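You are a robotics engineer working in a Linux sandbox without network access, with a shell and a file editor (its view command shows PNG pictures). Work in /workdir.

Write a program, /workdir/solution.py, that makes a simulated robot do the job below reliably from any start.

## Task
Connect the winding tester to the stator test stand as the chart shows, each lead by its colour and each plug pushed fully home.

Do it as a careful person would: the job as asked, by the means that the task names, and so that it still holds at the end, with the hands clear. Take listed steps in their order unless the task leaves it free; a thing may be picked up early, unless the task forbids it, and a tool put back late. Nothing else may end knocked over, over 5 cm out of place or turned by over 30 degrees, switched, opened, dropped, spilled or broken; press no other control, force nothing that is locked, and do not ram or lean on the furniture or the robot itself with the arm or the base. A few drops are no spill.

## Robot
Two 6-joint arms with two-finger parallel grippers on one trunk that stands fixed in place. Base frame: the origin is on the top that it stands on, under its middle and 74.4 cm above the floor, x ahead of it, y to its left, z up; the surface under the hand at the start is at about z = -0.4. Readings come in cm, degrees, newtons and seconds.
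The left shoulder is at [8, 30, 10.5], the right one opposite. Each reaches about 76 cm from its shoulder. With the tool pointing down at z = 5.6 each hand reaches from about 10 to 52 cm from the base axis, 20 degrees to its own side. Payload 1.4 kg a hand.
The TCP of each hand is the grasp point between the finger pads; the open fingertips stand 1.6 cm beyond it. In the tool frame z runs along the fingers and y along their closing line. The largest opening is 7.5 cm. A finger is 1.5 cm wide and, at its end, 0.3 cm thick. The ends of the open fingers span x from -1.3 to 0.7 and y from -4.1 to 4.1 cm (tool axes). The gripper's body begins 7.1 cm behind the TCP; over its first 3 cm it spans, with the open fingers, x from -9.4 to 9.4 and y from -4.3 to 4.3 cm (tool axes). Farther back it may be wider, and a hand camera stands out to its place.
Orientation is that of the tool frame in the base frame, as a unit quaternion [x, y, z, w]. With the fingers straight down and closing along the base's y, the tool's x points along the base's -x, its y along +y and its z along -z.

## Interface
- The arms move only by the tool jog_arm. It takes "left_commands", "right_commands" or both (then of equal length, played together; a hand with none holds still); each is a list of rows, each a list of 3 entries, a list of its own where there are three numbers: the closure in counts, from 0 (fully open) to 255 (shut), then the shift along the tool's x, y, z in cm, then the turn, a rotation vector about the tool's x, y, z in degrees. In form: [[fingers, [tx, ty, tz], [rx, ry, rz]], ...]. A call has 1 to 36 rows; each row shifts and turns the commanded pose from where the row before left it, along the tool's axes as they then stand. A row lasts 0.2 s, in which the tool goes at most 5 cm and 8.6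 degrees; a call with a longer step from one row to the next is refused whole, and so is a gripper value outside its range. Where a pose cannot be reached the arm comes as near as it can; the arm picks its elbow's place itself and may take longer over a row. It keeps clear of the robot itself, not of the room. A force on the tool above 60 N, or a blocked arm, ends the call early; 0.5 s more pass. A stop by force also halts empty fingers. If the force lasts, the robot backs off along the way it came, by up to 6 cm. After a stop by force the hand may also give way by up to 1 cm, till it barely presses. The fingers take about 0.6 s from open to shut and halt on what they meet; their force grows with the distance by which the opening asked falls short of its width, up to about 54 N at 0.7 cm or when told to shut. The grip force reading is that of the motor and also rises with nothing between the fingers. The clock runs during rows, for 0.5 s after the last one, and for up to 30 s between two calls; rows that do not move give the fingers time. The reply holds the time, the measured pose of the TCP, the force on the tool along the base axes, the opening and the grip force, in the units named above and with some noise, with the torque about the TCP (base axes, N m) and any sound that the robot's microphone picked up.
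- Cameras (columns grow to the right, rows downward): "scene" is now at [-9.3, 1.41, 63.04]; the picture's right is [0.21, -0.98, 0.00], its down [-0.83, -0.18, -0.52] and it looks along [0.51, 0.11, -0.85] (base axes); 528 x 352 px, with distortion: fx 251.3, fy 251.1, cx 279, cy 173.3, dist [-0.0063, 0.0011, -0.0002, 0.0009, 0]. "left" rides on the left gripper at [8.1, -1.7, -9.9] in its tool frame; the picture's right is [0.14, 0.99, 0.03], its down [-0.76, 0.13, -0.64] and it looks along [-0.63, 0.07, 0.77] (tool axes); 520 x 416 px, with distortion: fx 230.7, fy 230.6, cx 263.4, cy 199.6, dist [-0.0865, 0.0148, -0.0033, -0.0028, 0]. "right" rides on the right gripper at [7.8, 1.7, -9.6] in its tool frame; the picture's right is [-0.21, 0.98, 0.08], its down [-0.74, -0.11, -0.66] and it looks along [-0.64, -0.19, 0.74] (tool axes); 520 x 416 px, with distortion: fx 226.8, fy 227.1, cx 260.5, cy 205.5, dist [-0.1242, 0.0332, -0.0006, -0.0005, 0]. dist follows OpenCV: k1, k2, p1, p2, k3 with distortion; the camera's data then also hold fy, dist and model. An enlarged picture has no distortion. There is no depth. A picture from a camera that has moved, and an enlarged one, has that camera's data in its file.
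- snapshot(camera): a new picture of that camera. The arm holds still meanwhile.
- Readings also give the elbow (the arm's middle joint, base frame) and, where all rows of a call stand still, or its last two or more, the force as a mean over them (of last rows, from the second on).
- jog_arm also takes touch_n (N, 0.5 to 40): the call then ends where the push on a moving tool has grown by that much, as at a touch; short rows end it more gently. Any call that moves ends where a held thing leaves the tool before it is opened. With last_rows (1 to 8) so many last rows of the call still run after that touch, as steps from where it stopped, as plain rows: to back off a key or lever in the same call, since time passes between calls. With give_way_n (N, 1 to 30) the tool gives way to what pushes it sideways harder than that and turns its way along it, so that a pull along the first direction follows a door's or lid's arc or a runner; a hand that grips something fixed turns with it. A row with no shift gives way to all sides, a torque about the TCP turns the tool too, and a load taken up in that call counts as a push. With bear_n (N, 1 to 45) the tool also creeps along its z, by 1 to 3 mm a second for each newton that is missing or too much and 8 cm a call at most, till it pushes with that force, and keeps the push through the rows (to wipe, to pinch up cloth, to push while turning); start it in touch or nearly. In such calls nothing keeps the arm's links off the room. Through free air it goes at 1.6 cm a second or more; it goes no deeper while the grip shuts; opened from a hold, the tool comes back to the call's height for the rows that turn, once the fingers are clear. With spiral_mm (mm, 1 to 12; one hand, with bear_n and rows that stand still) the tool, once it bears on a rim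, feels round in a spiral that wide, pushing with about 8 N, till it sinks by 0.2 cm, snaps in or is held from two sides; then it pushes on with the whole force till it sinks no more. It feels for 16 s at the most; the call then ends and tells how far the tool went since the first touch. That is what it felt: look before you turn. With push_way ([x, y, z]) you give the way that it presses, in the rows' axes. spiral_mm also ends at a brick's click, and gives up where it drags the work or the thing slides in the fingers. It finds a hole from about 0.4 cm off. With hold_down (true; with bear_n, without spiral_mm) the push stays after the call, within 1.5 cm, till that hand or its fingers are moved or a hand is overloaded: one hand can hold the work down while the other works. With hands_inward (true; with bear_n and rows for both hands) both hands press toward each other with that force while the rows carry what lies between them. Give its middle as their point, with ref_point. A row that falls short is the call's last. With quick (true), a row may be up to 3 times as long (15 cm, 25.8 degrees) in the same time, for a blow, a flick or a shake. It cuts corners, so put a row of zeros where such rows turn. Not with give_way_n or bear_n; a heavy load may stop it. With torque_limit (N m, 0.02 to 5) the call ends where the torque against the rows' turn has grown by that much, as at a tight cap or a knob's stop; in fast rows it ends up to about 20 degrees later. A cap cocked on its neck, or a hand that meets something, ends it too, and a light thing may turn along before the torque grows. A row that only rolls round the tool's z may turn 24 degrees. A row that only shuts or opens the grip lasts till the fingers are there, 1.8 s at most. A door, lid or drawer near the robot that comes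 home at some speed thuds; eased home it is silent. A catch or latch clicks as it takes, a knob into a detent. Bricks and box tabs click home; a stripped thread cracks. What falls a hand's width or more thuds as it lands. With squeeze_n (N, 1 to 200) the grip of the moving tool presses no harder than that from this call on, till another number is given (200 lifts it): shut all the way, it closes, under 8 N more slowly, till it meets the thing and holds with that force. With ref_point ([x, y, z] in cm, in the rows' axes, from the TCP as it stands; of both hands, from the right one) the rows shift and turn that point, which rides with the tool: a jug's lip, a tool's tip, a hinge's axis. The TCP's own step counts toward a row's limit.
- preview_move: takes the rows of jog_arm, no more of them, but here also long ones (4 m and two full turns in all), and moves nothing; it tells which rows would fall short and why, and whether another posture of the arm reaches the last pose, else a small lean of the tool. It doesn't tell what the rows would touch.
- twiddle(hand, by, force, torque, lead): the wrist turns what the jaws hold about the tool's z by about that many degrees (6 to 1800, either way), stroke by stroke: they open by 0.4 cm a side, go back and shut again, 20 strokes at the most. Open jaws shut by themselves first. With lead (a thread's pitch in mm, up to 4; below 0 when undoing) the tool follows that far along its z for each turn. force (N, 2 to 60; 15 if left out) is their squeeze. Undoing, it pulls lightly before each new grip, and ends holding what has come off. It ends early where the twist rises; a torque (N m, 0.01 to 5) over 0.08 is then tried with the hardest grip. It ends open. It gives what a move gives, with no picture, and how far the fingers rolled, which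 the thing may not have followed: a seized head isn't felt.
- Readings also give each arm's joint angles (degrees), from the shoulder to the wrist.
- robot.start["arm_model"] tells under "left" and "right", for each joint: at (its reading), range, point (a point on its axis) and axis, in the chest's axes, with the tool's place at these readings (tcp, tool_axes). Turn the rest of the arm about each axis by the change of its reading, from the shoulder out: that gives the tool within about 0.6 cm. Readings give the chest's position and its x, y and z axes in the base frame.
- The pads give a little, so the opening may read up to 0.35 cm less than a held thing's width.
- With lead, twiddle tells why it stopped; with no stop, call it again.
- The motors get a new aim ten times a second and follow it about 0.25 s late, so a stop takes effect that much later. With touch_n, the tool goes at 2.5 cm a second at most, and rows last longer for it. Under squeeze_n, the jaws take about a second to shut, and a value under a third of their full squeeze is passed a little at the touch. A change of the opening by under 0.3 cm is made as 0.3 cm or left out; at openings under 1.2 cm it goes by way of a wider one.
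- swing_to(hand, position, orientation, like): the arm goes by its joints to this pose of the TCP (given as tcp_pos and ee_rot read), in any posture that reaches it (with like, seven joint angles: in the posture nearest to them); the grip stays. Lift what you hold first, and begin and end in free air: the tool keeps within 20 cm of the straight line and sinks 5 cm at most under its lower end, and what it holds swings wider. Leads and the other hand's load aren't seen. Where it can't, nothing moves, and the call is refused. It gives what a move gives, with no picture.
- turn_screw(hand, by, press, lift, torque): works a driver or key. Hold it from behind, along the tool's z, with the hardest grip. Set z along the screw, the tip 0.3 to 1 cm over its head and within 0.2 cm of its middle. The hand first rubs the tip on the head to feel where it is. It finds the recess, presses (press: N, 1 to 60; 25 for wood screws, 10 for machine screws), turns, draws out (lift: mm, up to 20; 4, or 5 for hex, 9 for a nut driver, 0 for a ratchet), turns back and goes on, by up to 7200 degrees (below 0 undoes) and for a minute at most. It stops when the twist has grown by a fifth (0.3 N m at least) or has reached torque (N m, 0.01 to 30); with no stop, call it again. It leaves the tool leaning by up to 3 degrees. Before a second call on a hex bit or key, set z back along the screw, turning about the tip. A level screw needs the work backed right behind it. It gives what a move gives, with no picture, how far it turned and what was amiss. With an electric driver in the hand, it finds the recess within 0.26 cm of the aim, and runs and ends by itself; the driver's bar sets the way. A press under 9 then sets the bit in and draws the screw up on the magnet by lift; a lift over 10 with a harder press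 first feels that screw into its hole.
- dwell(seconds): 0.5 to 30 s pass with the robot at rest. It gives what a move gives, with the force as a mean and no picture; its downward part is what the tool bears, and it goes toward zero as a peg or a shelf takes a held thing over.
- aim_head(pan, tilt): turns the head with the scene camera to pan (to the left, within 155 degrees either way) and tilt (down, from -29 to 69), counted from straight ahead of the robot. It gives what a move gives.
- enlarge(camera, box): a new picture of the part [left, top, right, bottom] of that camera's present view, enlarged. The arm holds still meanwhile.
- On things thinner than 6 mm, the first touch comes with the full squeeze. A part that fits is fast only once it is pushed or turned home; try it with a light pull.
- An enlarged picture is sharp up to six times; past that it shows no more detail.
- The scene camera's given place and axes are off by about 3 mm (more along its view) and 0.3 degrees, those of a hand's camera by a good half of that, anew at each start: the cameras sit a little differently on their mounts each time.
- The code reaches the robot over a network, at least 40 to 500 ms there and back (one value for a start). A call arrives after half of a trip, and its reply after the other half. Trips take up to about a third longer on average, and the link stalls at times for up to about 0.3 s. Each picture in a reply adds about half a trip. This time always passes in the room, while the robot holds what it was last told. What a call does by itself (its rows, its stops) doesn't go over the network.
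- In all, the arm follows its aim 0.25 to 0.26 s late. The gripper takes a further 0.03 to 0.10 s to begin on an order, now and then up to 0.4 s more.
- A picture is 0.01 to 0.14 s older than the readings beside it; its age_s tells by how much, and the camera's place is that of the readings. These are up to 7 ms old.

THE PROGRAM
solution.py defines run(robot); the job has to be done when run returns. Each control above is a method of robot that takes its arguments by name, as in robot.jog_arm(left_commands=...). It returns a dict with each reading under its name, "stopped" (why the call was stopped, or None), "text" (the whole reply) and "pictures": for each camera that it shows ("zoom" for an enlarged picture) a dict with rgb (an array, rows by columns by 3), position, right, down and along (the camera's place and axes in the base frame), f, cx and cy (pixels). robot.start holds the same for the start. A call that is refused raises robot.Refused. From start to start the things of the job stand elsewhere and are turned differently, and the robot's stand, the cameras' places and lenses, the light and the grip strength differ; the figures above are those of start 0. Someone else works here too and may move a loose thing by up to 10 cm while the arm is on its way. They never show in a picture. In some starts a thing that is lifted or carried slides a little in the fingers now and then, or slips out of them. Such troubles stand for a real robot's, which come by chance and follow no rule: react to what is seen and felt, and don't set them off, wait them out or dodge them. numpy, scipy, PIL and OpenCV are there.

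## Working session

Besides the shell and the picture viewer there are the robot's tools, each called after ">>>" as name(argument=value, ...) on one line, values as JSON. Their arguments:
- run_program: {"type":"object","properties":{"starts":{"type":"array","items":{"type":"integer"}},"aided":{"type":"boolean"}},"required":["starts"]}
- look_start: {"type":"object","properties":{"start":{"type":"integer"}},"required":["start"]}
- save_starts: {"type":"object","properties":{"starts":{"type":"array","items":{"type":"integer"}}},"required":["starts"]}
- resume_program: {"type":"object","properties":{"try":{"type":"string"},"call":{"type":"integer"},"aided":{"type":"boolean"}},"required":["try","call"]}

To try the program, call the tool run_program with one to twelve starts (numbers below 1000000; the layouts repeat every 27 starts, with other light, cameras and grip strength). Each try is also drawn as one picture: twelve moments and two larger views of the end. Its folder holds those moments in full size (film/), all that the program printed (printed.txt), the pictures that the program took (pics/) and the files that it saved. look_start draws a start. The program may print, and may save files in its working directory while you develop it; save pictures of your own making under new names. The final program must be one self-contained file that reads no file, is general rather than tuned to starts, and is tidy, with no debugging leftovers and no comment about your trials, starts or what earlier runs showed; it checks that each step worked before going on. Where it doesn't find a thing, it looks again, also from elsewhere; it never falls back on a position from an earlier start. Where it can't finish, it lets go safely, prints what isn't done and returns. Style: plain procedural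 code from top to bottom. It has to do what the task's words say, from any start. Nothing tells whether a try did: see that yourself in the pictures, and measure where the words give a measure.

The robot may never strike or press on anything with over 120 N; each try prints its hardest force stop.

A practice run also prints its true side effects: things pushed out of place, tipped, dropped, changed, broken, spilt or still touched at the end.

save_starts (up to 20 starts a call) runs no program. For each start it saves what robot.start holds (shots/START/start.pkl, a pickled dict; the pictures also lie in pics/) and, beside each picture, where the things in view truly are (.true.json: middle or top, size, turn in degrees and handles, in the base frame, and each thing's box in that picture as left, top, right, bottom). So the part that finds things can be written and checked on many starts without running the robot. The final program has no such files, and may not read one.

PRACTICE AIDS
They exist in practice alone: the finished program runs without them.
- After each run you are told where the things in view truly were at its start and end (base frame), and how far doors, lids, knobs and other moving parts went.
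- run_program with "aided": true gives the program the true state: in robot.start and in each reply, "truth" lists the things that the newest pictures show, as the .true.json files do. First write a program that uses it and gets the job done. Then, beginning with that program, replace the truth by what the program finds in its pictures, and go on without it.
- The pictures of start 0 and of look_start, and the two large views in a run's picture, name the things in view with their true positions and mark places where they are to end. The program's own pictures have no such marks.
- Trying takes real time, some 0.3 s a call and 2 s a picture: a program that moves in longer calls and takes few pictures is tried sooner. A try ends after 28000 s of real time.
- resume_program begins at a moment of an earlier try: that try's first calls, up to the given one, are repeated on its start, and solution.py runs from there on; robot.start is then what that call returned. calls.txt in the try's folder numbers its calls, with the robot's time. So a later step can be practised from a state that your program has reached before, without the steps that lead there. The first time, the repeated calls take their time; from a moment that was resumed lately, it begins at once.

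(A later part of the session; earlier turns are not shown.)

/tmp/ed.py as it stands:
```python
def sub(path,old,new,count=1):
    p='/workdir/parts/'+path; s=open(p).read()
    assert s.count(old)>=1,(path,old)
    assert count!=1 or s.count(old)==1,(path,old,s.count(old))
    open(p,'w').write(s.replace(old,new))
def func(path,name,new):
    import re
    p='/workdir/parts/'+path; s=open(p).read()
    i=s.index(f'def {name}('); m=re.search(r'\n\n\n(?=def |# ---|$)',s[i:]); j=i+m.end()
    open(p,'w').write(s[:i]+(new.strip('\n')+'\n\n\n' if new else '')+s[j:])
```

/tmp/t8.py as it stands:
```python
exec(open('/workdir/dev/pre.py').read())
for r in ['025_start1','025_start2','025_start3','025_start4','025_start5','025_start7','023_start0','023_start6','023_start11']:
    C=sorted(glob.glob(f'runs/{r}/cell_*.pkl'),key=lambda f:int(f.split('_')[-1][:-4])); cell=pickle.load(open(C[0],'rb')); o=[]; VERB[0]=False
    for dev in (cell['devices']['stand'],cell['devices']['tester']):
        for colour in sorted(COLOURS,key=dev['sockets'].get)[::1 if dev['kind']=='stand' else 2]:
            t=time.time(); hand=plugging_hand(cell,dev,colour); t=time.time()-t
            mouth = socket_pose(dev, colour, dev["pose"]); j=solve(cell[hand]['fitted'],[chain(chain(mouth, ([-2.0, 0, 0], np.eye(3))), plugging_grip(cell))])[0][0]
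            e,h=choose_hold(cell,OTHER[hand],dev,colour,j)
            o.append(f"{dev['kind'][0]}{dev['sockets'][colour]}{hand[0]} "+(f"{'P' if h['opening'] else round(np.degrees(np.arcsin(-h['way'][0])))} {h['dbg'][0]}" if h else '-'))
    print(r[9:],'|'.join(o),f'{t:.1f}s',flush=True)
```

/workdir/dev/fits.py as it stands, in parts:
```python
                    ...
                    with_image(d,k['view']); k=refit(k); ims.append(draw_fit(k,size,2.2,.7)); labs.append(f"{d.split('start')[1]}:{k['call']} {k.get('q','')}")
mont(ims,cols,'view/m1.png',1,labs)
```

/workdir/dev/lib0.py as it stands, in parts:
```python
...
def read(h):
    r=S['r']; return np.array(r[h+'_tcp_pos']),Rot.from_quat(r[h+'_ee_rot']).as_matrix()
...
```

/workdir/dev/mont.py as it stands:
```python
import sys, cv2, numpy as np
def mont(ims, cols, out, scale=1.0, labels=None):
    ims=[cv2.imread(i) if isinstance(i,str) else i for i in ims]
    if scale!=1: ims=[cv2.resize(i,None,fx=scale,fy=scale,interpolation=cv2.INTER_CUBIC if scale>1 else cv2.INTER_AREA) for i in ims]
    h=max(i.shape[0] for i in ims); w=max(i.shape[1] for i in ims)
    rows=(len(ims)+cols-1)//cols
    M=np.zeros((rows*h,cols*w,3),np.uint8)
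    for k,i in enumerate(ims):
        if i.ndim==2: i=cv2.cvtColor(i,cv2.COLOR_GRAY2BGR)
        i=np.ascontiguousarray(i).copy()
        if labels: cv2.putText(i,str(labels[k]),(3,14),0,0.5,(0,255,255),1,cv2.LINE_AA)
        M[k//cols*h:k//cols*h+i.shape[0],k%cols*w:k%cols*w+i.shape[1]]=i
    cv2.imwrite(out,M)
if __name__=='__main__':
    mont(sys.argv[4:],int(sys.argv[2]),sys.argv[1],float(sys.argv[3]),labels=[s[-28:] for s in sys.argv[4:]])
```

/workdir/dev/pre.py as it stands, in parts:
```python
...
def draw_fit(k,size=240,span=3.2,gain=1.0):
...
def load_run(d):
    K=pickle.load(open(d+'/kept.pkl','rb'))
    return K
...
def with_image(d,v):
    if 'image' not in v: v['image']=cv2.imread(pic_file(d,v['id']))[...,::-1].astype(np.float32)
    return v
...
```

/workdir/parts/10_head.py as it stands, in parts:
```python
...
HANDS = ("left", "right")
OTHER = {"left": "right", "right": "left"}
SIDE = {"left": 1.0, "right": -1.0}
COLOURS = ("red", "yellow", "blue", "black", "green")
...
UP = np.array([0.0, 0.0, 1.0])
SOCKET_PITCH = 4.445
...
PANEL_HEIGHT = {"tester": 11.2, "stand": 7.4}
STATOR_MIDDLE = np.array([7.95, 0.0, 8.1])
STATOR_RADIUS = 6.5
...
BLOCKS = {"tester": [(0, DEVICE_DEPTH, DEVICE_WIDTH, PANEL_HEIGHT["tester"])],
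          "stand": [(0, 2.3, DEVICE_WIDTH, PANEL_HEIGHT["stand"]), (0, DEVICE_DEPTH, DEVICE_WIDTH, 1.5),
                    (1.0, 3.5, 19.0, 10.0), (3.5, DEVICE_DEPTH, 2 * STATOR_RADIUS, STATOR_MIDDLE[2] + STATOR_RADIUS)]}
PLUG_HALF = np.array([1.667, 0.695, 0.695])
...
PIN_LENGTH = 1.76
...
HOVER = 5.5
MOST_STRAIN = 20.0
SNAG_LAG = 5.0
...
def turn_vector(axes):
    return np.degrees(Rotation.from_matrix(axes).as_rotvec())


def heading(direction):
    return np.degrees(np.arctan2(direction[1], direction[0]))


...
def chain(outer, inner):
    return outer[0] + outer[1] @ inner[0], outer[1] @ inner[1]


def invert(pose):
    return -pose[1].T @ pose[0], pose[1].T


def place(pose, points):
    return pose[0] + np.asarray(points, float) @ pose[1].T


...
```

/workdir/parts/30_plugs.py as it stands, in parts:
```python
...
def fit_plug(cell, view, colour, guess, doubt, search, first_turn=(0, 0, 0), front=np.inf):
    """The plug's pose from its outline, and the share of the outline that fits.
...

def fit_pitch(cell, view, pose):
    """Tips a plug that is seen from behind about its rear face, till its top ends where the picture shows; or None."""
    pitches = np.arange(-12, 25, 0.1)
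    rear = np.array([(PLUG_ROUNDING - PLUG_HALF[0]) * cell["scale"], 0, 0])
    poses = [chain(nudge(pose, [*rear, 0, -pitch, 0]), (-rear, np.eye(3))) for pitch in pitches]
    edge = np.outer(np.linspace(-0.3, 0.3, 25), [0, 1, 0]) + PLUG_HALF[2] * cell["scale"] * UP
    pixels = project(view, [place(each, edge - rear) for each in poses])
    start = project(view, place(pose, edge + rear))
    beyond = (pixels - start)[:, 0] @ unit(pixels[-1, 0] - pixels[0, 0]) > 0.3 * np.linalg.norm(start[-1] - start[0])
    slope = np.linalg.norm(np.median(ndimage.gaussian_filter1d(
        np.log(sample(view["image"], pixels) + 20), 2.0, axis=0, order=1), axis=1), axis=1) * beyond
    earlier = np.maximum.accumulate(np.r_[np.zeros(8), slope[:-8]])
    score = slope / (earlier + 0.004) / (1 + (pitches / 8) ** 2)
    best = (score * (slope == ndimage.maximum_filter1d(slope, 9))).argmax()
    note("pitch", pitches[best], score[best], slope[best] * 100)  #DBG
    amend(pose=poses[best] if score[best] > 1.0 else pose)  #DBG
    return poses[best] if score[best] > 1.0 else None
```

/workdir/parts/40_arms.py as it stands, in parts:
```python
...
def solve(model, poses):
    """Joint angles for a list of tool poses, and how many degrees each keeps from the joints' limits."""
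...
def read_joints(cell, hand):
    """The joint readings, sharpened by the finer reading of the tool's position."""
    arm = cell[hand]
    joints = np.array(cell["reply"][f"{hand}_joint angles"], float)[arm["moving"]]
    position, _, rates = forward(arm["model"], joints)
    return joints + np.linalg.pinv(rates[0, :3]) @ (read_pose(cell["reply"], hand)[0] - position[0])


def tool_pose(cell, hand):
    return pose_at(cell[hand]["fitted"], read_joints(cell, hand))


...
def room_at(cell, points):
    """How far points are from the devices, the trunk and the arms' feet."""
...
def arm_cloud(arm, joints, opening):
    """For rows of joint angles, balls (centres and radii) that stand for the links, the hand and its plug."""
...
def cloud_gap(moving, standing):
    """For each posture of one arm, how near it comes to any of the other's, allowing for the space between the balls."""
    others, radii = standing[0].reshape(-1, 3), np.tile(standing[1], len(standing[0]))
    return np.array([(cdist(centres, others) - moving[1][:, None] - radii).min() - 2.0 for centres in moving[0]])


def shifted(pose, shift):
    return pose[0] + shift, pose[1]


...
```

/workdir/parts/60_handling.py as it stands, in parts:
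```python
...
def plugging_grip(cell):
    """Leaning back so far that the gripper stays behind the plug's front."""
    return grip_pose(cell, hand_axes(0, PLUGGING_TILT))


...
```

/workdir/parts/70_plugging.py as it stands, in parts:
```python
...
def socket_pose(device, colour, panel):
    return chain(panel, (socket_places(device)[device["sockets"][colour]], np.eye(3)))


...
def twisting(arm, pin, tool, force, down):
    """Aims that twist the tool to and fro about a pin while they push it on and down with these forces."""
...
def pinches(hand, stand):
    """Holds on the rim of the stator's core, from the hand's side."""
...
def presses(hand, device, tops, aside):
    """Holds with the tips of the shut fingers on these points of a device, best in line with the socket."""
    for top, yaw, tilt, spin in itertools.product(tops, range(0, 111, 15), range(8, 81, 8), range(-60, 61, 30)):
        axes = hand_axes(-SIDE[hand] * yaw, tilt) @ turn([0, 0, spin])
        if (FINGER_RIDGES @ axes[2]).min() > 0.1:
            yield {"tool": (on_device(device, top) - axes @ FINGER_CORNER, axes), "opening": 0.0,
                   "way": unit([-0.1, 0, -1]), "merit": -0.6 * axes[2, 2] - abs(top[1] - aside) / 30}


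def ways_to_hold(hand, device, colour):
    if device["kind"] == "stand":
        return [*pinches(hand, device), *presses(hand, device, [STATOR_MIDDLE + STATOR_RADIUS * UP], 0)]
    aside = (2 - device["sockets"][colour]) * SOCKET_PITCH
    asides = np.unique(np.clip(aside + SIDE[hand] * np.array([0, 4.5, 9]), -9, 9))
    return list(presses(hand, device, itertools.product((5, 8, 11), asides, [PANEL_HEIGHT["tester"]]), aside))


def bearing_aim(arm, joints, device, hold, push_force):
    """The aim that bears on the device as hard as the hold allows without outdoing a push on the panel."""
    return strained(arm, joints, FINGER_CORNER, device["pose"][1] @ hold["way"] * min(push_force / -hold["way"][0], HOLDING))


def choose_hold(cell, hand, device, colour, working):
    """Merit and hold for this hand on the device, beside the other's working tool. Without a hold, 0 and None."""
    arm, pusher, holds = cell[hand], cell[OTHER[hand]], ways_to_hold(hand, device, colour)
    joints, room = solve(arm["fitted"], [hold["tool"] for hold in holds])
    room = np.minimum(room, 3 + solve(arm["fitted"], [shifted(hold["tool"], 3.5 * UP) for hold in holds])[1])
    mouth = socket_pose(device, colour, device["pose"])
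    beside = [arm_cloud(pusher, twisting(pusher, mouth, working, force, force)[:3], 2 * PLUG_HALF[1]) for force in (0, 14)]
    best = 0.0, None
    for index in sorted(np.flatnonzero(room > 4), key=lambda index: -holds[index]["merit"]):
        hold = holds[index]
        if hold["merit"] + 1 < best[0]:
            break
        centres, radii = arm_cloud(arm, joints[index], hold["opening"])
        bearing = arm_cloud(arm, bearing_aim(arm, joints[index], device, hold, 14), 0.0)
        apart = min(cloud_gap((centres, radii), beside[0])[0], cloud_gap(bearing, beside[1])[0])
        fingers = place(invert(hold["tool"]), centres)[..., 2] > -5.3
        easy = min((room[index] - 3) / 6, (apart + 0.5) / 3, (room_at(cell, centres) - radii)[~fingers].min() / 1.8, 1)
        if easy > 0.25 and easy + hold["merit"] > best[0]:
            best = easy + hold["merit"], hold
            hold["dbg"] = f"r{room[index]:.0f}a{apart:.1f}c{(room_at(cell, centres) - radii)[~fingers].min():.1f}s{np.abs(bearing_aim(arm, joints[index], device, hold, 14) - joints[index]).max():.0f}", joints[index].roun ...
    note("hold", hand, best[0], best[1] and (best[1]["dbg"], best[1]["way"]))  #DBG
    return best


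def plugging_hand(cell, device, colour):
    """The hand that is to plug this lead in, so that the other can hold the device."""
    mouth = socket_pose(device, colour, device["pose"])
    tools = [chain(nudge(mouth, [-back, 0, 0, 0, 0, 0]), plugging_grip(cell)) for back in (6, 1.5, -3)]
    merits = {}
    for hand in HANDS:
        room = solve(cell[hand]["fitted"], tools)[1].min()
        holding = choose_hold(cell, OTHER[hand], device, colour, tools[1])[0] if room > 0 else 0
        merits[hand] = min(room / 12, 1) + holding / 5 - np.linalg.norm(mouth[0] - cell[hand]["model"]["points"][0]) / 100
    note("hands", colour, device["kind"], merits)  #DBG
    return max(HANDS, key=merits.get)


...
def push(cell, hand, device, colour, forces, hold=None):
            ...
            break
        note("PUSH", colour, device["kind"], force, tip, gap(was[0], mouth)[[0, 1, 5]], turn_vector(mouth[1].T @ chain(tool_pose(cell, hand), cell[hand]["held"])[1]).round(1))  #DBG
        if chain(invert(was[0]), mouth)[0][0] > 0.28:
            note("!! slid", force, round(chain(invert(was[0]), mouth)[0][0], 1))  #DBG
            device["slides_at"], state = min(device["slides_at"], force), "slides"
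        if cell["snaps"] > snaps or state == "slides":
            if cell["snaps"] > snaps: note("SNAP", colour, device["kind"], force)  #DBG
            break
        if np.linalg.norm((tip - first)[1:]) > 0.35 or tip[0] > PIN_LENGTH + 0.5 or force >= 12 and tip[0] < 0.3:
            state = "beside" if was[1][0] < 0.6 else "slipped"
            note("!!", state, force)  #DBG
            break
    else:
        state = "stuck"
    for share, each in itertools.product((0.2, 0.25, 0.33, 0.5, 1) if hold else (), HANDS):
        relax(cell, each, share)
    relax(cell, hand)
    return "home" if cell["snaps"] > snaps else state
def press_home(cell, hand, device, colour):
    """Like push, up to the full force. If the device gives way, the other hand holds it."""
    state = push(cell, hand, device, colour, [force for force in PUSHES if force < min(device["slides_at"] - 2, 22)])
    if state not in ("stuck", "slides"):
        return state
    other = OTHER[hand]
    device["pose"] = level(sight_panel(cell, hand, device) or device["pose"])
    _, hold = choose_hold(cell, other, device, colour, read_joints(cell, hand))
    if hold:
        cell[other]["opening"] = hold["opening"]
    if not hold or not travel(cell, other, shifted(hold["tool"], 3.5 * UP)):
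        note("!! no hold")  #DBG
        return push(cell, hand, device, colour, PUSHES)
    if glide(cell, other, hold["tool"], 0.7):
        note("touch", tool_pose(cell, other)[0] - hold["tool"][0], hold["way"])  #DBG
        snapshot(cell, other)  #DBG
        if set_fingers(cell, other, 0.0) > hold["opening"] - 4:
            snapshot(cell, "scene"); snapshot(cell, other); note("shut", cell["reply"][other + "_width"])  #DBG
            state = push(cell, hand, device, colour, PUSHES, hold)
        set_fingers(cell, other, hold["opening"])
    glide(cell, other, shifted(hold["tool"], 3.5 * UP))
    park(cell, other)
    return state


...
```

```bash
cd /workdir && cat > /tmp/t12.py <<'EOF'
exec(open('/workdir/dev/pre.py').read())
src=open('/tmp/parts_033/30_plugs.py').read(); exec(src[src.index('def fit_pitch'):].replace('fit_pitch','old_pitch'))
VERB[0]=False
ims=[];labs=[];n=0
for s in (2,6,8,9,10,12):
    d=f'runs/029_start{s}'; K=load_run(d)
    for k in K:
        if k['kind']=='fit' and list(k['doubt'])==[0.4, 0.3, 0.3, 0.3, 0.05, 0.05]:
            with_image(d,k['view']); cell={'scale':k['scale']}
            p,q=fit_plug(cell,k['view'],k['colour'],k['guess'],k['doubt'],k['search'])
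            f=lambda pp: None if pp is None else round(-turn_vector(p[1].T@pp[1])[1],1)
            a=f(old_pitch(cell,k['view'],p,4)); b=f(fit_pitch(cell,k['view'],p)); n+=1
            if a!=b: ims.append(draw_fit(KEPT[-1],200,2.4,.7)); labs.append(f"{s}:{k['call']} {a}>{b}")
            del k['view']['image']
print(n,len(labs),labs)
mont(ims[:24],8,'view/m1.png',1,labs[:24])
EOF
python3 /tmp/t12.py
sed -i 's/mouth = socket_pose(dev, colour, dev\["pose"\]); j=.*/mouth = socket_pose(dev, colour, dev["pose"]); j=chain(chain(mouth, ([-2.0, 0, 0], np.eye(3))), plugging_grip(cell))/' /tmp/t8.py; python3 /tmp/t8.py
```

```text
89 20 ['2:540 -6.7>-6.5', '2:551 -0.6>0.7', '2:960 None>5.9', '6:87 None>16.0', '6:242 None>13.5', '6:400 None>13.4', '6:660 None>9.1', '6:975 None>-5.5', '6:1161 None>9.9', '8:208 None>9.5', '8:570 None>6.6', '8:628 None>-5.6', '9:84 None>8.8', '9:912 -4.8>10.9', '9:919 0.1>15.0', '9:1162 None>8.7', '10:338 -0.0>-5.7', '10:349 None>10.2', '12:550 None>13.4', '12:586 None>8.7']
1 s0l 6 r28a4.5c3.7s18|s1r -|s2r 6 r16a1.5c1.6s20|s3r 6 r40a2.5c1.8s20|s4r P r42a0.3c0.9s15|t0l 6 r21a2.4c3.3s20|t2l 6 r21a3.5c2.4s20|t4r 6 r23a3.2c3.0s17 4.1s
2 s0l P r13a2.5c3.1s14|s1l P r8a1.4c3.4s11|s2l P r8a0.8c3.4s11|s3r P r23a0.4c1.1s14|s4r P r18a2.5c1.6s14|t0l 6 r11a2.0c2.4s20|t2l 6 r27a3.1c5.2s20|t4l 6 r26a1.9c2.0s20 4.1s
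3 s0r -|s1r -|s2r -|s3r 6 r28a2.2c2.0s20|s4r P r36a0.9c0.6s15|t0l 6 r11a3.4c3.8s20|t2l 6 r15a3.5c3.3s19|t4r 6 r26a2.6c3.5s19 3.7s
4 s0r -|s1r -|s2r -|s3r 6 r17a2.7c1.9s20|s4r P r35a1.3c1.6s15|t0l 6 r30a2.6c3.3s20|t2l 6 r22a3.5c3.5s19|t4r 6 r29a2.8c1.9s17 3.2s
5 s0l P r13a2.5c2.3s14|s1l P r8a1.7c3.7s11|s2r 6 r21a1.5c1.1s20|s3r P r19a0.8c2.2s12|s4r P r19a2.9c1.9s15|t0l 6 r30a2.3c1.4s20|t2l 6 r14a2.3c2.4s20|t4l 6 r16a2.1c2.0s20 1.3s
7 s0l P r9a2.2c3.4s14|s1l P r18a1.0c4.2s16|s2r 6 r24a1.3c1.8s20|s3r P r12a0.4c0.7s11|s4r P r13a2.1c1.3s12|t0l 6 r16a4.0c2.0s20|t2l 6 r36a3.1c1.8s20|t4l 6 r23a1.8c3.4s17 3.0s
0 s0l P r12a2.8c2.7s13|s1l P r9a2.5c3.4s12|s2r 6 r24a1.6c1.4s20|s3r P r22a0.8c1.4s14|s4r P r23a3.1c2.1s14|t0l 6 r35a2.3c1.9s20|t2l 6 r39a2.7c3.3s20|t4l 6 r31a2.4c2.5s19 3.4s
6 s0r -|s1r -|s2r 6 r38a0.6c1.8s20|s3r 6 r38a2.9c1.8s20|s4r P r38a1.2c1.2s15|t0l 6 r25a2.9c3.8s20|t2l 6 r41a4.0c2.5s19|t4r 6 r36a2.8c4.2s19 3.9s
11 s0l 6 r29a2.3c2.5s20|s1r 6 r14a1.8c1.7s19|s2r 6 r15a2.1c2.2s20|s3r P r39a1.2c1.0s14|s4r P r40a2.5c1.9s14|t0l 6 r16a3.0c2.4s20|t2l 6 r27a2.4c2.0s20|t4l 6 r45a1.8c1.4s20 3.8s
```

View /workdir/view/m1.png

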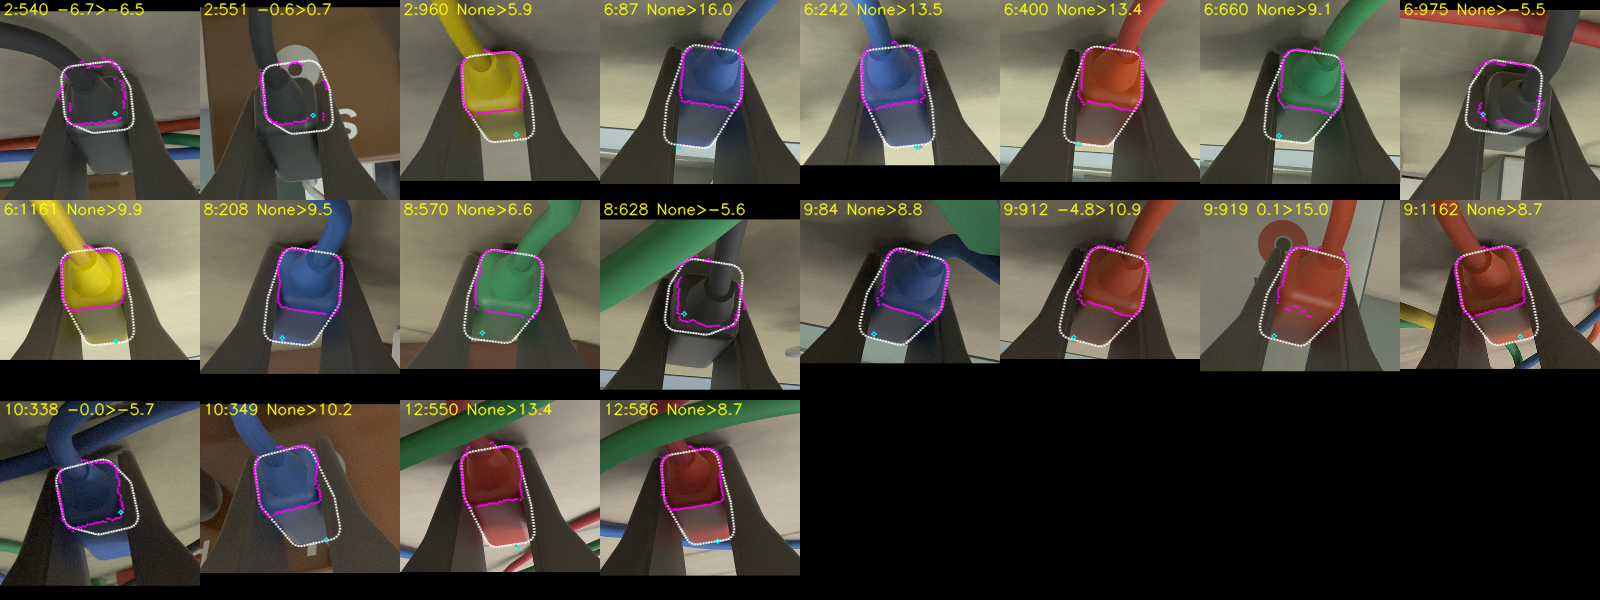

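```bash
cd /workdir && python3 - <<'EOF'
exec(open('/workdir/dev/ed.py').read())
sub('30_plugs.py',' / (1 + (pitches / 8) ** 2)',' / (1 + (pitches / np.where(pitches < 0, 4, 8)) ** 2)')
EOF
python3 dev/build.py 'MAXR[0]=3'
```

```text
['MAXR[0]=3'] 2053 lines
```

>>> run_program(starts=[8,6])

```text
start 8: the program ran to its end; ended at 152 s after 109 calls; force stops 0; side effects: blue test lead b is still touched; picture: runs/034_start8/film.png
truly, at the start (base frame, cm): red test lead middle [30.9, 1.4, 0.0]; red plug middle [38.0, 26.5, 0.4], turned 152.0 degrees; red plug middle [22.6, -23.4, 0.7], turned -20.0 degrees; yellow test lead middle [19.9, 6.7, -0.1]; yellow plug middle [31.3, 25.4, 0.4], turned -82.0 degrees; yellow plug middle [13.2, -16.4, 0.4], turned -97.0 degrees; blue test lead middle [34.2, -7.2, -0.1]; blue plug middle [42.6, 15.9, 0.4], turned 180.0 degrees; blue plug middle [28.0, -31.7, 0.4], turned -121.0 degrees; black test lead middle [27.6, -4.2, -0.1]; black plug middle [31.9, 21.5, 0.4], turned 120.0 degrees; black plug middle [19.2, -28.8, 0.4], turned 76.0 degrees; green test lead middle [30.3, -6.9, 0.0]; green plug middle [36.8, 18.4, 0.4], turned 138.0 degrees; green plug middle [25.5, -32.0, 0.4], turned -83.0 degrees; stator test stand middle [45.1, -21.8, 6.9], turned -110.0 degrees
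truly, at the end (base frame, cm): red test lead middle [30.9, 1.3, 0.0]; red plug middle [38.0, 26.5, 0.4], turned 151.0 degrees; red plug middle [22.6, -23.4, 0.7], turned -20.0 degrees; yellow test lead middle [19.9, 6.7, -0.1]; yellow plug middle [31.3, 25.4, 0.4], turned -82.0 degrees; yellow plug middle [13.2, -16.4, 0.4], turned -97.0 degrees; blue test lead middle [32.4, -2.8, 0.7]; blue plug middle [44.1, 19.6, 0.4], turned -49.0 degrees; blue plug middle [36.5, -23.2, 3.6], turned 122.0 degrees; black test lead middle [27.6, -4.2, -0.1]; black plug middle [31.9, 21.5, 0.4], turned 115.0 degrees; black plug middle [19.2, -28.8, 0.4], turned 76.0 degrees; green test lead middle [30.3, -6.9, 0.0]; green plug middle [36.8, 18.4, 0.4], turned 140.0 degrees; green plug middle [25.4, -32.0, 0.4], turned -82.0 degrees; stator test stand middle [45.5, -21.8, 6.9], turned -109.0 degrees
n.py", line 1586, in choose_hold
    beside = [arm_cloud(pusher, twisting(pusher, mouth, working, force, force)[:3], 2 * PLUG_HALF[1]) for force in (0, 14)]
                                ~~~~~~~~^^^^^^^^^^^^^^^^^^^^^^^^^^^^^^^^^^^^^^
  File "solution.py", line 1505, in twisting
    grip = chain(invert(pin), tool)
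  File "solution.py", line 96, in chain
    return outer[0] + outer[1] @ inner[0], outer[1] @ inner[1]
                      ~~~~~~~~~^~~~~~~~~~
ValueError: matmul: Input operand 1 does not have enough dimensions (has 0, gufunc core with signature (n?,k),(k,m?)->(n?,m?) requires 1)

start 6: the program ran to its end; ended at 337 s after 241 calls; force stops 0; side effects: none; picture: runs/034_start6/film.png
truly, at the start (base frame, cm): red test lead middle [29.5, -15.1, -0.4]; red plug middle [30.2, 11.0, -0.2], turned -136.0 degrees; red plug middle [28.2, -41.2, -0.2], turned 4.0 degrees; yellow test lead middle [15.1, -3.3, -0.6]; yellow plug middle [13.7, 20.4, -0.2], turned -57.0 degrees; yellow plug middle [15.2, -26.9, -0.2], turned -55.0 degrees; blue test lead middle [37.9, -7.1, -0.6]; blue plug middle [39.7, 19.0, -0.2], turned -160.0 degrees; blue plug middle [36.3, -33.1, -0.2], turned -9.0 degrees; black test lead middle [25.9, -7.1, -0.6]; black plug middle [20.4, 16.4, -0.2], turned 177.0 degrees; black plug middle [25.5, -29.0, -0.2], turned 17.0 degrees; green test lead middle [27.2, -6.6, -0.2]; green plug middle [25.4, 17.8, -0.2], turned -93.0 degrees; green plug middle [30.9, -29.9, -0.2], turned -150.0 degrees; stator test stand middle [47.0, -24.9, 6.2], turned -87.0 degrees
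truly, at the end (base frame, cm): red test lead middle [29.5, -15.1, -0.4]; red plug middle [30.2, 11.0, -0.2], turned -129.0 degrees; red plug middle [28.2, -41.2, -0.2], turned -4.0 degrees; yellow test lead middle [15.1, -3.3, -0.6]; yellow plug middle [13.7, 20.4, -0.2], turned -57.0 degrees; yellow plug middle [15.2, -26.9, -0.2], turned -55.0 degrees; blue test lead middle [30.2, -13.0, 1.0]; blue plug middle [42.8, 3.0, 3.0], turned -81.0 degrees; blue plug middle [39.5, -29.5, 3.0], turned 121.0 degrees; black test lead middle [25.9, -7.1, -0.6]; black plug middle [20.4, 16.4, -0.2], turned -171.0 degrees; black plug middle [25.5, -29.0, -0.2], turned 19.0 degrees; green test lead middle [27.4, -6.7, -0.2]; green plug middle [25.4, 17.9, -0.2], turned -90.0 degrees; green plug middle [31.0, -30.3, -0.2], turned -125.0 degrees; phase separator middle [29.2, 43.2, 3.9], turned -93.0 degrees
Not done: the red lead is not home in the tester.
Not done: the red lead is not home in the stand.
Not done: the yellow lead is not home in the tester.
Not done: the yellow lead is not home in the stand.
Not done: the black lead is not home in the tester.
Not done: the black lead is not home in the stand.
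Not done: the green lead is not home in the tester.
Not done: the green lead is not home in the stand.
```

```bash
cd /workdir; python3 dev/sum.py 034; grep -h -E "pivot|parted|sits|pitch|PUSH|FED" runs/034_start*/log.txt | cut -c1-130
```

```text
## 6 [2/10 t:0.0,0.0,0 s:0.0,0.0,0] | 64 blu>t llfw <118:slipped 12>  FALSE last@12(1.42) SETB(l4f1) | 131 AGAIN blue tester s8 | 174 blu>s rrfw s12 END 241 335s
## 8 [0/10 t:0.0,0.0,0 s:0.0,0.0,0] | 64 blu>s rrfw <107:slid 10 0.50> ValueError: matmul: Input operand 1 does not have enough dimensions (has 0, gufunc core with signature (n?,k),(k,m?)->(n END 109 151s
[82 100s] pivot -14.29 20.24 pad [-0.21  0.17 -0.37] grip 4.20 1.33
[83 101s] parted 1.58 1.62 0.00
[86 104s] pitch 1.20 5.01 9.09
[86 104s] sits True 0.09 -0.03 2.51
[94 111s] pitch -0.20 7.54 7.65
[94 111s] sits True -0.02 -0.02 2.30
[107 128s] FED blue tester wanted [-0.85  0.    0.1 ] tip [ 0.11 -0.02 -0.05] next 2.50 0.00
[109 136s] FED blue tester wanted [-0.85  0.    0.1 ] tip [0.71 0.03 0.03] next 4.00 4.00
[112 144s] PUSH blue tester 6 [ 1.17  0.02 -0.13] [0.07 0.18 0.07] [-1.3  0.7  0.1]
[114 151s] PUSH blue tester 8 [ 1.25  0.01 -0.27] [0.02 0.06 0.08] [-1.3  1.4 -0.1]
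[116 156s] PUSH blue tester 10 [ 1.32  0.02 -0.31] [0.01 0.02 0.  ] [-1.6  1.5  0.1]
[118 162s] PUSH blue tester 12 [ 1.42  0.   -0.39] [ 0.04  0.01 -0.02] [-1.7  1.6  0.1]
[157 222s] PUSH blue tester 6 [ 1.24  0.01 -0.07] [-0.01  0.1   0.03] [-1.6  1.1  0.3]
[159 228s] PUSH blue tester 8 [ 1.38  0.01 -0.08] [ 0.02  0.   -0.01] [-1.5  0.8  0.2]
[192 270s] pivot 0.42 23.96 pad [-0.11 -0.07 -0.02] grip 4.80 1.33
[193 271s] parted 1.58 1.62 0.00
[196 274s] pitch 1.40 8.50 11.73
[196 274s] sits True 0.00 -0.00 2.11
[207 284s] pitch -0.40 6.59 12.02
[207 284s] sits True 0.12 -0.04 1.71
[217 296s] FED blue stand wanted [-0.85  0.    0.1 ] tip [0.25 0.04 0.04] next 2.50 0.00
[219 302s] FED blue stand wanted [-0.85  0.    0.1 ] tip [1.11 0.02 0.01] next 4.00 4.00
[222 308s] PUSH blue stand 6 [ 1.24 -0.01 -0.24] [-0.05  0.   -0.04] [-1.6  1.1 -0.1]
[224 314s] PUSH blue stand 8 [ 1.34 -0.01 -0.25] [-0.   -0.01 -0.08] [-1.8  0.8  0.2]
[226 321s] PUSH blue stand 10 [ 1.45 -0.01 -0.3 ] [-0.   -0.    0.11] [-1.6  1.   0.1]
[228 327s] PUSH blue stand 12 [ 1.61 -0.   -0.34] [0.04 0.01 0.02] [-1.8  0.9  0.2]
[78 105s] pivot 14.18 21.08 pad [-0.02  0.14  0.06] grip 5.40 1.38
[79 106s] parted 1.63 1.66 0.00
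[82 109s] pitch 1.20 5.59 8.80
[82 109s] sits True 0.17 -0.07 1.32
[90 117s] pitch 0.10 8.73 11.96
[90 117s] sits True 0.17 -0.07 1.42
[100 130s] FED blue stand wanted [-0.85  0.    0.1 ] tip [ 0.36 -0.01  0.04] next 2.50 0.00
[103 138s] PUSH blue stand 6 [ 1.13 -0.01 -0.13] [-0.04 -0.06 -0.13] [-1.   0.1 -0.5]
[105 144s] PUSH blue stand 8 [ 1.33 -0.01 -0.24] [-0.   -0.   -0.01] [-1.5  1.1  0.5]
[107 150s] PUSH blue stand 10 [ 1.42 -0.03 -0.24] [ 0.47 -0.1   0.66] [-1.6  0.7  0.1]
```

```bash
cd /workdir && ls runs/034_start6/pics | grep png | head -30 | tr '\n' ' '; python3 - <<'EOF'
import cv2,glob,numpy as np
o=[]
for s in (6,8):
    fs=sorted(glob.glob(f'/workdir/runs/034_start{s}/pics/*zoom*.png'))
    im=cv2.imread(fs[2]); o.append(cv2.resize(im,(800,533)))
cv2.imwrite('/workdir/view/m2.png',np.hstack(o))
EOF
```

```text
000_left.png 000_right.png 000_scene.png 010_scene.png 011_zoom.png 012_zoom.png 013_zoom.png 014_zoom.png 015_zoom.png 016_zoom.png 017_zoom.png 018_zoom.png 020_scene.png 021_zoom.png 022_zoom.png 024_scene.png 026_left.png 029_left.png 031_left.png 034_left.png 036_left.png 040_right.png 042_right.png 045_right.png 047_right.png 050_right.png 052_zoom.png 053_zoom.png 055_zoom.png 056_zoom.png 
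```

View /workdir/view/m2.png

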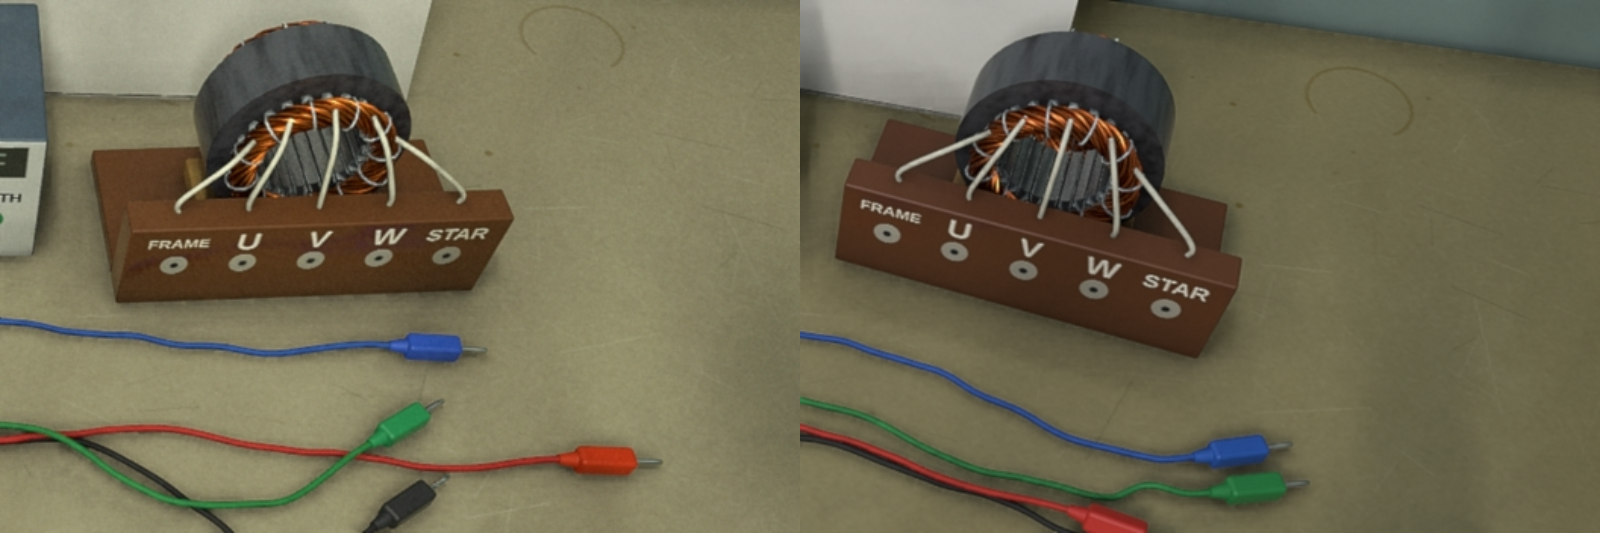

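```bash
cd /workdir && python3 - <<'EOF'
exec(open('/workdir/dev/ed.py').read())
P='70_plugging.py'
func(P,'ways_to_hold','''
def ways_to_hold(hand, device, colour):
    aside = (2 - device["sockets"][colour]) * SOCKET_PITCH
    if device["kind"] == "stand":
        tops = [STATOR_MIDDLE + STATOR_RADIUS * UP, *itertools.product((7, 11), [10.3 * SIDE[hand]], [FOOT_HEIGHT])]
        return [*pinches(hand, device), *presses(hand, device, tops, aside)]
    asides = np.unique(np.clip(aside + SIDE[hand] * np.array([0, 4.5, 9]), -9, 9))
    return list(presses(hand, device, itertools.product((6.5, 10.5), asides, [PANEL_HEIGHT["tester"]]), aside))
''')
sub('10_head.py','STATOR_MIDDLE =','FOOT_HEIGHT = 1.5\nSTATOR_MIDDLE =')
sub('10_head.py','DEVICE_WIDTH, 1.5)','DEVICE_WIDTH, FOOT_HEIGHT)')
sub(P,'choose_hold(cell, other, device, colour, read_joints(cell, hand))','choose_hold(cell, other, device, colour, tool_pose(cell, hand))')
sub(P,'''        if np.linalg.norm((tip - first)[1:]) > 0.35 or tip[0] > PIN_LENGTH + 0.5 or force >= 12 and tip[0] < 0.3:
''','''        unbent = tip - FLEX * np.array([force, 0, -down])
        if np.linalg.norm((unbent - first)[1:]) > 0.35 or unbent[0] > PIN_LENGTH + 0.1 or force >= 12 and tip[0] < 0.3:
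''')
sub('10_head.py','MOST_STRAIN =','FLEX = 0.016\nMOST_STRAIN =')
sub(P,'''f"r{room[index]:.0f}a''','''f"z{hold['tool'][0][2]:.0f}r{room[index]:.0f}a''')
EOF
python3 /tmp/t8.py
```

```text
1 s0l 6 z14r28a4.5c3.7s18|s1r -|s2r 6 z14r16a1.5c1.6s20|s3r 6 z14r40a2.5c1.8s20|s4r P z13r42a0.3c0.9s15|t0l 6 z11r34a2.3c2.4s20|t2l 6 z11r24a3.1c2.5s20|t4r 6 z11r26a2.5c3.0s17 2.5s
2 s0l P z13r13a2.5c3.1s14|s1l P z10r8a1.4c3.4s11|s2l P z10r8a0.8c3.4s11|s3r P z11r23a0.4c1.1s14|s4r P z12r18a2.5c1.6s14|t0l 6 z11r12a3.1c1.6s20|t2l 6 z11r20a2.7c4.0s20|t4r 6 z12r21a2.8c4.2s15 2.0s
3 s0r -|s1r -|s2r -|s3r 6 z15r28a2.2c2.0s20|s4r P z13r36a0.9c0.6s15|t0l 6 z12r27a2.8c1.9s20|t2l 6 z12r19a3.2c3.4s19|t4r 6 z12r11a2.8c3.0s15 2.2s
4 s0r -|s1r -|s2r -|s3r 6 z15r17a2.7c1.9s20|s4r P z13r35a1.3c1.6s15|t0l 6 z12r12a2.6c2.0s20|t2l 6 z12r29a2.5c3.6s20|t4r 6 z12r37a2.7c1.9s16 2.1s
5 s0l P z13r13a2.5c2.3s14|s1l P z12r8a1.7c3.7s11|s2r 6 z2r21a3.6c1.7s12|s3r P z11r19a0.8c2.2s12|s4r P z12r19a2.9c1.9s15|t0l 6 z12r23a2.1c1.4s20|t2l 6 z12r11a2.9c3.5s20|t4l 6 z12r25a3.1c1.4s20 0.8s
7 s0l P z12r9a2.2c3.4s14|s1l P z10r18a1.0c4.2s16|s2r 6 z2r11a1.9c1.1s19|s3r P z11r12a0.4c0.7s11|s4r P z11r13a2.1c1.3s12|t0l 6 z11r24a2.7c2.0s20|t2l 6 z11r12a3.1c2.5s20|t4l 6 z11r10a2.6c3.1s17 2.2s
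0 s0l P z13r12a2.8c2.7s13|s1l P z12r9a2.5c3.4s12|s2r 6 z15r24a1.6c1.4s20|s3r P z11r22a0.8c1.4s14|s4r P z12r23a3.1c2.1s14|t0l 6 z12r48a2.7c1.9s20|t2l 6 z12r49a2.6c2.4s20|t4l 6 z11r30a2.6c2.6s20 2.0s
6 s0r -|s1r -|s2r 6 z14r38a0.6c1.8s20|s3r 6 z14r38a2.9c1.8s20|s4r P z13r38a1.2c1.2s15|t0l 6 z11r36a3.0c1.9s17|t2l 6 z11r43a3.7c2.1s19|t4r 6 z12r28a3.8c3.0s19 2.1s
11 s0l 6 z2r19a3.6c1.8s11|s1r 6 z14r14a1.8c1.7s19|s2r 6 z14r15a2.1c2.2s20|s3r P z11r39a1.2c1.0s14|s4r P z12r40a2.5c1.9s14|t0l 6 z11r37a2.0c2.4s20|t2l 6 z11r33a2.4c2.0s20|t4l 6 z11r46a1.8c1.4s20 2.2s
```

```bash
cd /workdir && cat > /tmp/t13.py <<'EOF'
exec(open('/workdir/dev/pre.py').read())
VERB[0]=False
for r in ['025_start1','025_start3','025_start4','023_start6']:
    C=sorted(glob.glob(f'runs/{r}/cell_*.pkl'),key=lambda f:int(f.split('_')[-1][:-4])); cell=pickle.load(open(C[0],'rb'))
    device=cell['devices']['stand']; T=cell['devices']['tester']; print(r,device['pose'][0],heading(device['pose'][1][:,0]),T['pose'][0],heading(T['pose'][1][:,0]))
    for colour in sorted(COLOURS,key=device['sockets'].get)[:3]:
      for hand in HANDS:
        mouth = socket_pose(device, colour, device["pose"]); working=chain(chain(mouth, ([-2.0, 0, 0], np.eye(3))), plugging_grip(cell))
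        arm, pusher, holds = cell[hand], cell[OTHER[hand]], ways_to_hold(hand, device, colour)
        pr=solve(pusher['fitted'],[working,shifted(working,4*mouth[1][:,0])])[1].min()
        if pr<0: continue
        joints, room = solve(arm["fitted"], [hold["tool"] for hold in holds])
        beside = [arm_cloud(pusher, twisting(pusher, mouth, working, force, force)[:k], 2 * PLUG_HALF[1]) for force,k in ((0,1),(14,1),(0,3), (14,3))]
        best={}
        for i in np.flatnonzero(room>4):
            h=holds[i]; c,rr=arm_cloud(arm,joints[i],h['opening']); b=arm_cloud(arm, bearing_aim(arm, joints[i], device, h, 14), 0.0)
            f=place(invert(h["tool"]), c)[..., 2] > -5.3; cl=(room_at(cell, c) - rr)[~f].min()
            if cl<.4: continue
            g=[cloud_gap(x,y)[0] for x,y in zip([(c,rr),b,(c,rr),b],beside)]
            k='P' if h['opening'] else 'top' if h['tool'][0][2]>8 else 'foot'
            if k not in best or min(g)>min(best[k][0]): best[k]=(np.array(g).round(1),round(room[i]),round(cl,1))
        print('  s',device['sockets'][colour],'holder',hand,round(pr),' '.join(f'{k}{v[0]}r{v[1]}c{v[2]}' for k,v in best.items()))
EOF
python3 /tmp/t13.py
```

```text
025_start1 [ 49.45 -15.75   3.09] 9.451482773065035 [43.55 12.16  3.09] 1.5458682485668322
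  s 0 holder left 62 P[-0.9 -2.9 -0.9 -3.9]r15c0.7 top[ 1.9 -0.8  1.5 -1.3]r20c0.5
  s 0 holder right 29 P[1.6 4.  1.6 4. ]r6c1.4 top[5.5 7.5 5.5 7.5]r27c2.6 foot[13.2 16.3 13.2 16.3]r7c2.2
  s 1 holder left 58 P[-0.9 -3.4 -1.1 -3.4]r15c0.7 top[1.6 0.9 1.6 0. ]r20c0.5
  s 2 holder left 55 P[-0.  -1.6 -1.2 -1.6]r36c0.7 top[3.  3.8 1.7 1.5]r23c1.6
025_start3 [ 41.46 -24.12   3.28] -0.4216772793566628 [44.06  3.28  3.28] 0.6001335525021656
  s 0 holder left 44 P[-0.5 -3.  -0.5 -3.5]r36c0.6 top[-1.  -1.7 -1.2 -2.7]r15c1.6
  s 0 holder right 5 P[6.6 8.4 6.6 8.4]r5c3.4 top[ 6.3 10.2  6.3 10.2]r17c2.0 foot[13.1 15.8 13.1 15.8]r9c1.5
  s 1 holder left 39 P[-0.2 -1.6 -0.6 -2.6]r36c0.6 top[-0.9 -0.5 -0.9 -1.2]r15c1.6
  s 2 holder left 36 P[-0.2 -1.5 -0.7 -1.7]r36c0.6 top[2.  3.1 0.3 0.9]r15c1.6
025_start4 [ 47.26 -21.23   3.35] 4.044187907150283 [43.24  7.39  3.34] 12.841235552597064
  s 0 holder left 54 P[-0.2 -3.1 -0.2 -3.1]r31c0.4 top[ 0.6 -2.1 -0.2 -2.8]r9c1.9
  s 0 holder right 1 P[2.4 5.1 2.4 5.1]r7c1.4 top[ 6.6 10.3  6.6 10.3]r22c1.9 foot[13.5 16.6 13.5 16.6]r11c1.0
  s 1 holder left 50 P[ 0.1 -1.8 -0.5 -3. ]r34c0.7 top[ 0.7 -1.3 -0.  -1.5]r29c0.8
  s 2 holder left 46 P[ 0.  -1.5 -1.2 -1.5]r47c0.8 top[ 0.9  2.7 -0.4  0.3]r25c1.9
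023_start6 [ 40.65 -24.74   3.17] 2.5705897410805094 [44.13  3.45  3.18] -0.615024457130542
  s 0 holder left 40 P[-0.5 -3.8 -0.5 -3.8]r39c0.6 top[ 0.8 -1.7  0.6 -1.7]r38c0.9
  s 0 holder right 12 P[2.  4.5 2.  4.5]r4c3.9 top[6.1 9.5 6.1 9.5]r13c2.2 foot[11.  14.6 11.  14.6]r7c1.3
  s 1 holder left 37 P[-1.2 -1.7 -1.2 -1.9]r37c0.9 top[ 0.4  0.1  0.4 -0.8]r38c0.9
  s 2 holder left 35 P[-0.  -0.8 -0.8 -1.6]r38c0.4 top[1.7 3.4 0.6 1.7]r46c1.8
```

```bash
cd /workdir && python3 - <<'EOF'
exec(open('/workdir/dev/ed.py').read())
P='70_plugging.py'
sub(P,'''        tops = [STATOR_MIDDLE + STATOR_RADIUS * UP, *itertools.product((7, 11), [10.3 * SIDE[hand]], [FOOT_HEIGHT])]
''','''        tops = [*(STATOR_MIDDLE + [[0, 0, STATOR_RADIUS], [1.8, 0, STATOR_RADIUS]]), (9, 10.3 * SIDE[hand], FOOT_HEIGHT)]
''')
sub(P,'''        apart = min(cloud_gap((centres, radii), beside[0])[0], cloud_gap(bearing, beside[1])[0])
''','''        apart = min(cloud_gap((centres, radii), beside[0])[0], 1.0 + 0.6 * cloud_gap(bearing, beside[1])[0])
''')
sub(P,'range(0, 111, 15), range(8, 81, 8), range(-60, 61, 30)','range(0, 121, 12), range(10, 81, 7), range(-60, 61, 20)')
EOF
python3 /tmp/t13.py | grep -v "holder right" | sed 's/P\[.*top/top/'; python3 /tmp/t8.py | cut -d'|' -f1-5,8
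```

```text
025_start1 [ 49.45 -15.75   3.09] 9.451482773065035 [43.55 12.16  3.09] 1.5458682485668322
  s 0 holder left 62 top[ 2.8  0.1  2.5 -1.2]r24c0.6
  s 1 holder left 58 top[2.5 1.4 2.5 0.2]r24c0.6
  s 2 holder left 55 top[3.2 3.2 3.1 1.9]r24c0.6
025_start3 [ 41.46 -24.12   3.28] -0.4216772793566628 [44.06  3.28  3.28] 0.6001335525021656
  s 0 holder left 44 top[-1.4 -1.5 -1.4 -2.7]r13c1.1
  s 1 holder left 39 top[ 0.6 -0.2 -1.5 -1.4]r13c1.1
  s 2 holder left 36 top[2.2 3.  1.3 1.1]r13c1.1
025_start4 [ 47.26 -21.23   3.35] 4.044187907150283 [43.24  7.39  3.34] 12.841235552597064
  s 0 holder left 54 top[ 1.3 -1.   1.  -1.5]r14c1.7
  s 1 holder left 50 top[ 1.4 -0.2  0.9 -1. ]r14c1.7
  s 2 holder left 46 top[2.5 2.5 1.3 0.9]r10c1.6
023_start6 [ 40.65 -24.74   3.17] 2.5705897410805094 [44.13  3.45  3.18] -0.615024457130542
  s 0 holder left 40 top[ 1.7 -0.8  1.7 -1.3]r29c0.4
  s 1 holder left 37 top[ 1.5  0.4  1.5 -0.2]r43c1.0
  s 2 holder left 35 top[1.8 3.3 1.4 1.7]r45c1.5
1 s0l 6 z14r19a2.6c3.5s16|s1r 6 z14r17a0.7c1.1s20|s2r 6 z14r28a1.3c1.3s20|s3r 6 z14r26a2.5c2.3s20|s4r P z13r37a0.6c0.9s15|t4r 6 z11r11a2.9c3.2s16 4.6s
2 s0l P z13r13a2.5c3.1s14|s1l P z10r8a1.4c3.4s11|s2l P z12r8a0.5c4.0s12|s3r P z11r18a1.0c1.0s14|s4r P z12r18a2.5c1.6s14|t4l 6 z11r21a1.8c1.7s18 3.7s
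3 s0r -|s1r -|s2r 6 z15r17a0.5c1.6s20|s3r 6 z15r17a2.2c1.6s20|s4r P z13r32a1.1c0.6s14|t4r 6 z12r30a2.5c3.9s18 4.2s
4 s0r -|s1r 6 z15r18a0.3c0.9s20|s2r 6 z15r18a0.9c0.9s20|s3r P z13r35a0.4c1.6s15|s4r P z13r35a1.8c1.6s15|t4r 6 z12r9a3.1c2.4s15 3.8s
5 s0l P z13r13a2.5c2.3s14|s1l P z12r8a1.7c3.7s11|s2r 6 z2r32a2.7c2.0s18|s3r P z11r18a1.3c1.2s15|s4r P z12r19a2.7c1.9s15|t4l 6 z12r17a2.4c4.0s20 1.5s
7 s0l P z12r9a2.3c3.4s14|s1l P z10r8a1.2c3.5s14|s2r 6 z14r10a1.4c1.6s20|s3r P z12r14a0.3c2.0s13|s4r P z12r14a1.7c2.0s13|t4l 6 z11r35a2.3c2.4s20 4.1s
0 s0l P z13r12a2.8c2.7s13|s1l P z12r9a2.5c3.4s12|s2r 6 z15r39a1.8c1.6s20|s3r P z11r22a1.3c1.4s14|s4r P z12r24a2.3c2.4s14|t4l 6 z12r28a2.4c2.7s15 3.8s
6 s0r -|s1r 6 z14r43a0.9c1.0s20|s2r 6 z14r37a1.4c1.5s20|s3r P z12r37a0.3c0.9s15|s4r P z13r38a1.4c1.2s15|t4r 6 z12r22a2.6c3.9s14 4.2s
11 s0r 6 z2r60a1.0c0.5s20|s1r 6 z14r22a2.2c1.7s20|s2r 6 z14r24a2.8c2.5s20|s3r P z11r39a1.2c1.0s14|s4r P z12r40a2.5c1.9s14|t4l 6 z11r44a1.6c1.3s20 4.1s
```

```bash
cd /workdir && python3 - <<'EOF'
exec(open('/workdir/dev/ed.py').read())
P='70_plugging.py'
sub(P,'[1.8, 0, STATOR_RADIUS]','[1.5, 0, STATOR_RADIUS]')
sub(P,'for back in (6, 1.5, -3)]','for back in (5.5, 2, -1)]')
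EOF
python3 dev/build.py; cp -r parts /tmp/parts_035
```

```text
[] 2056 lines
```

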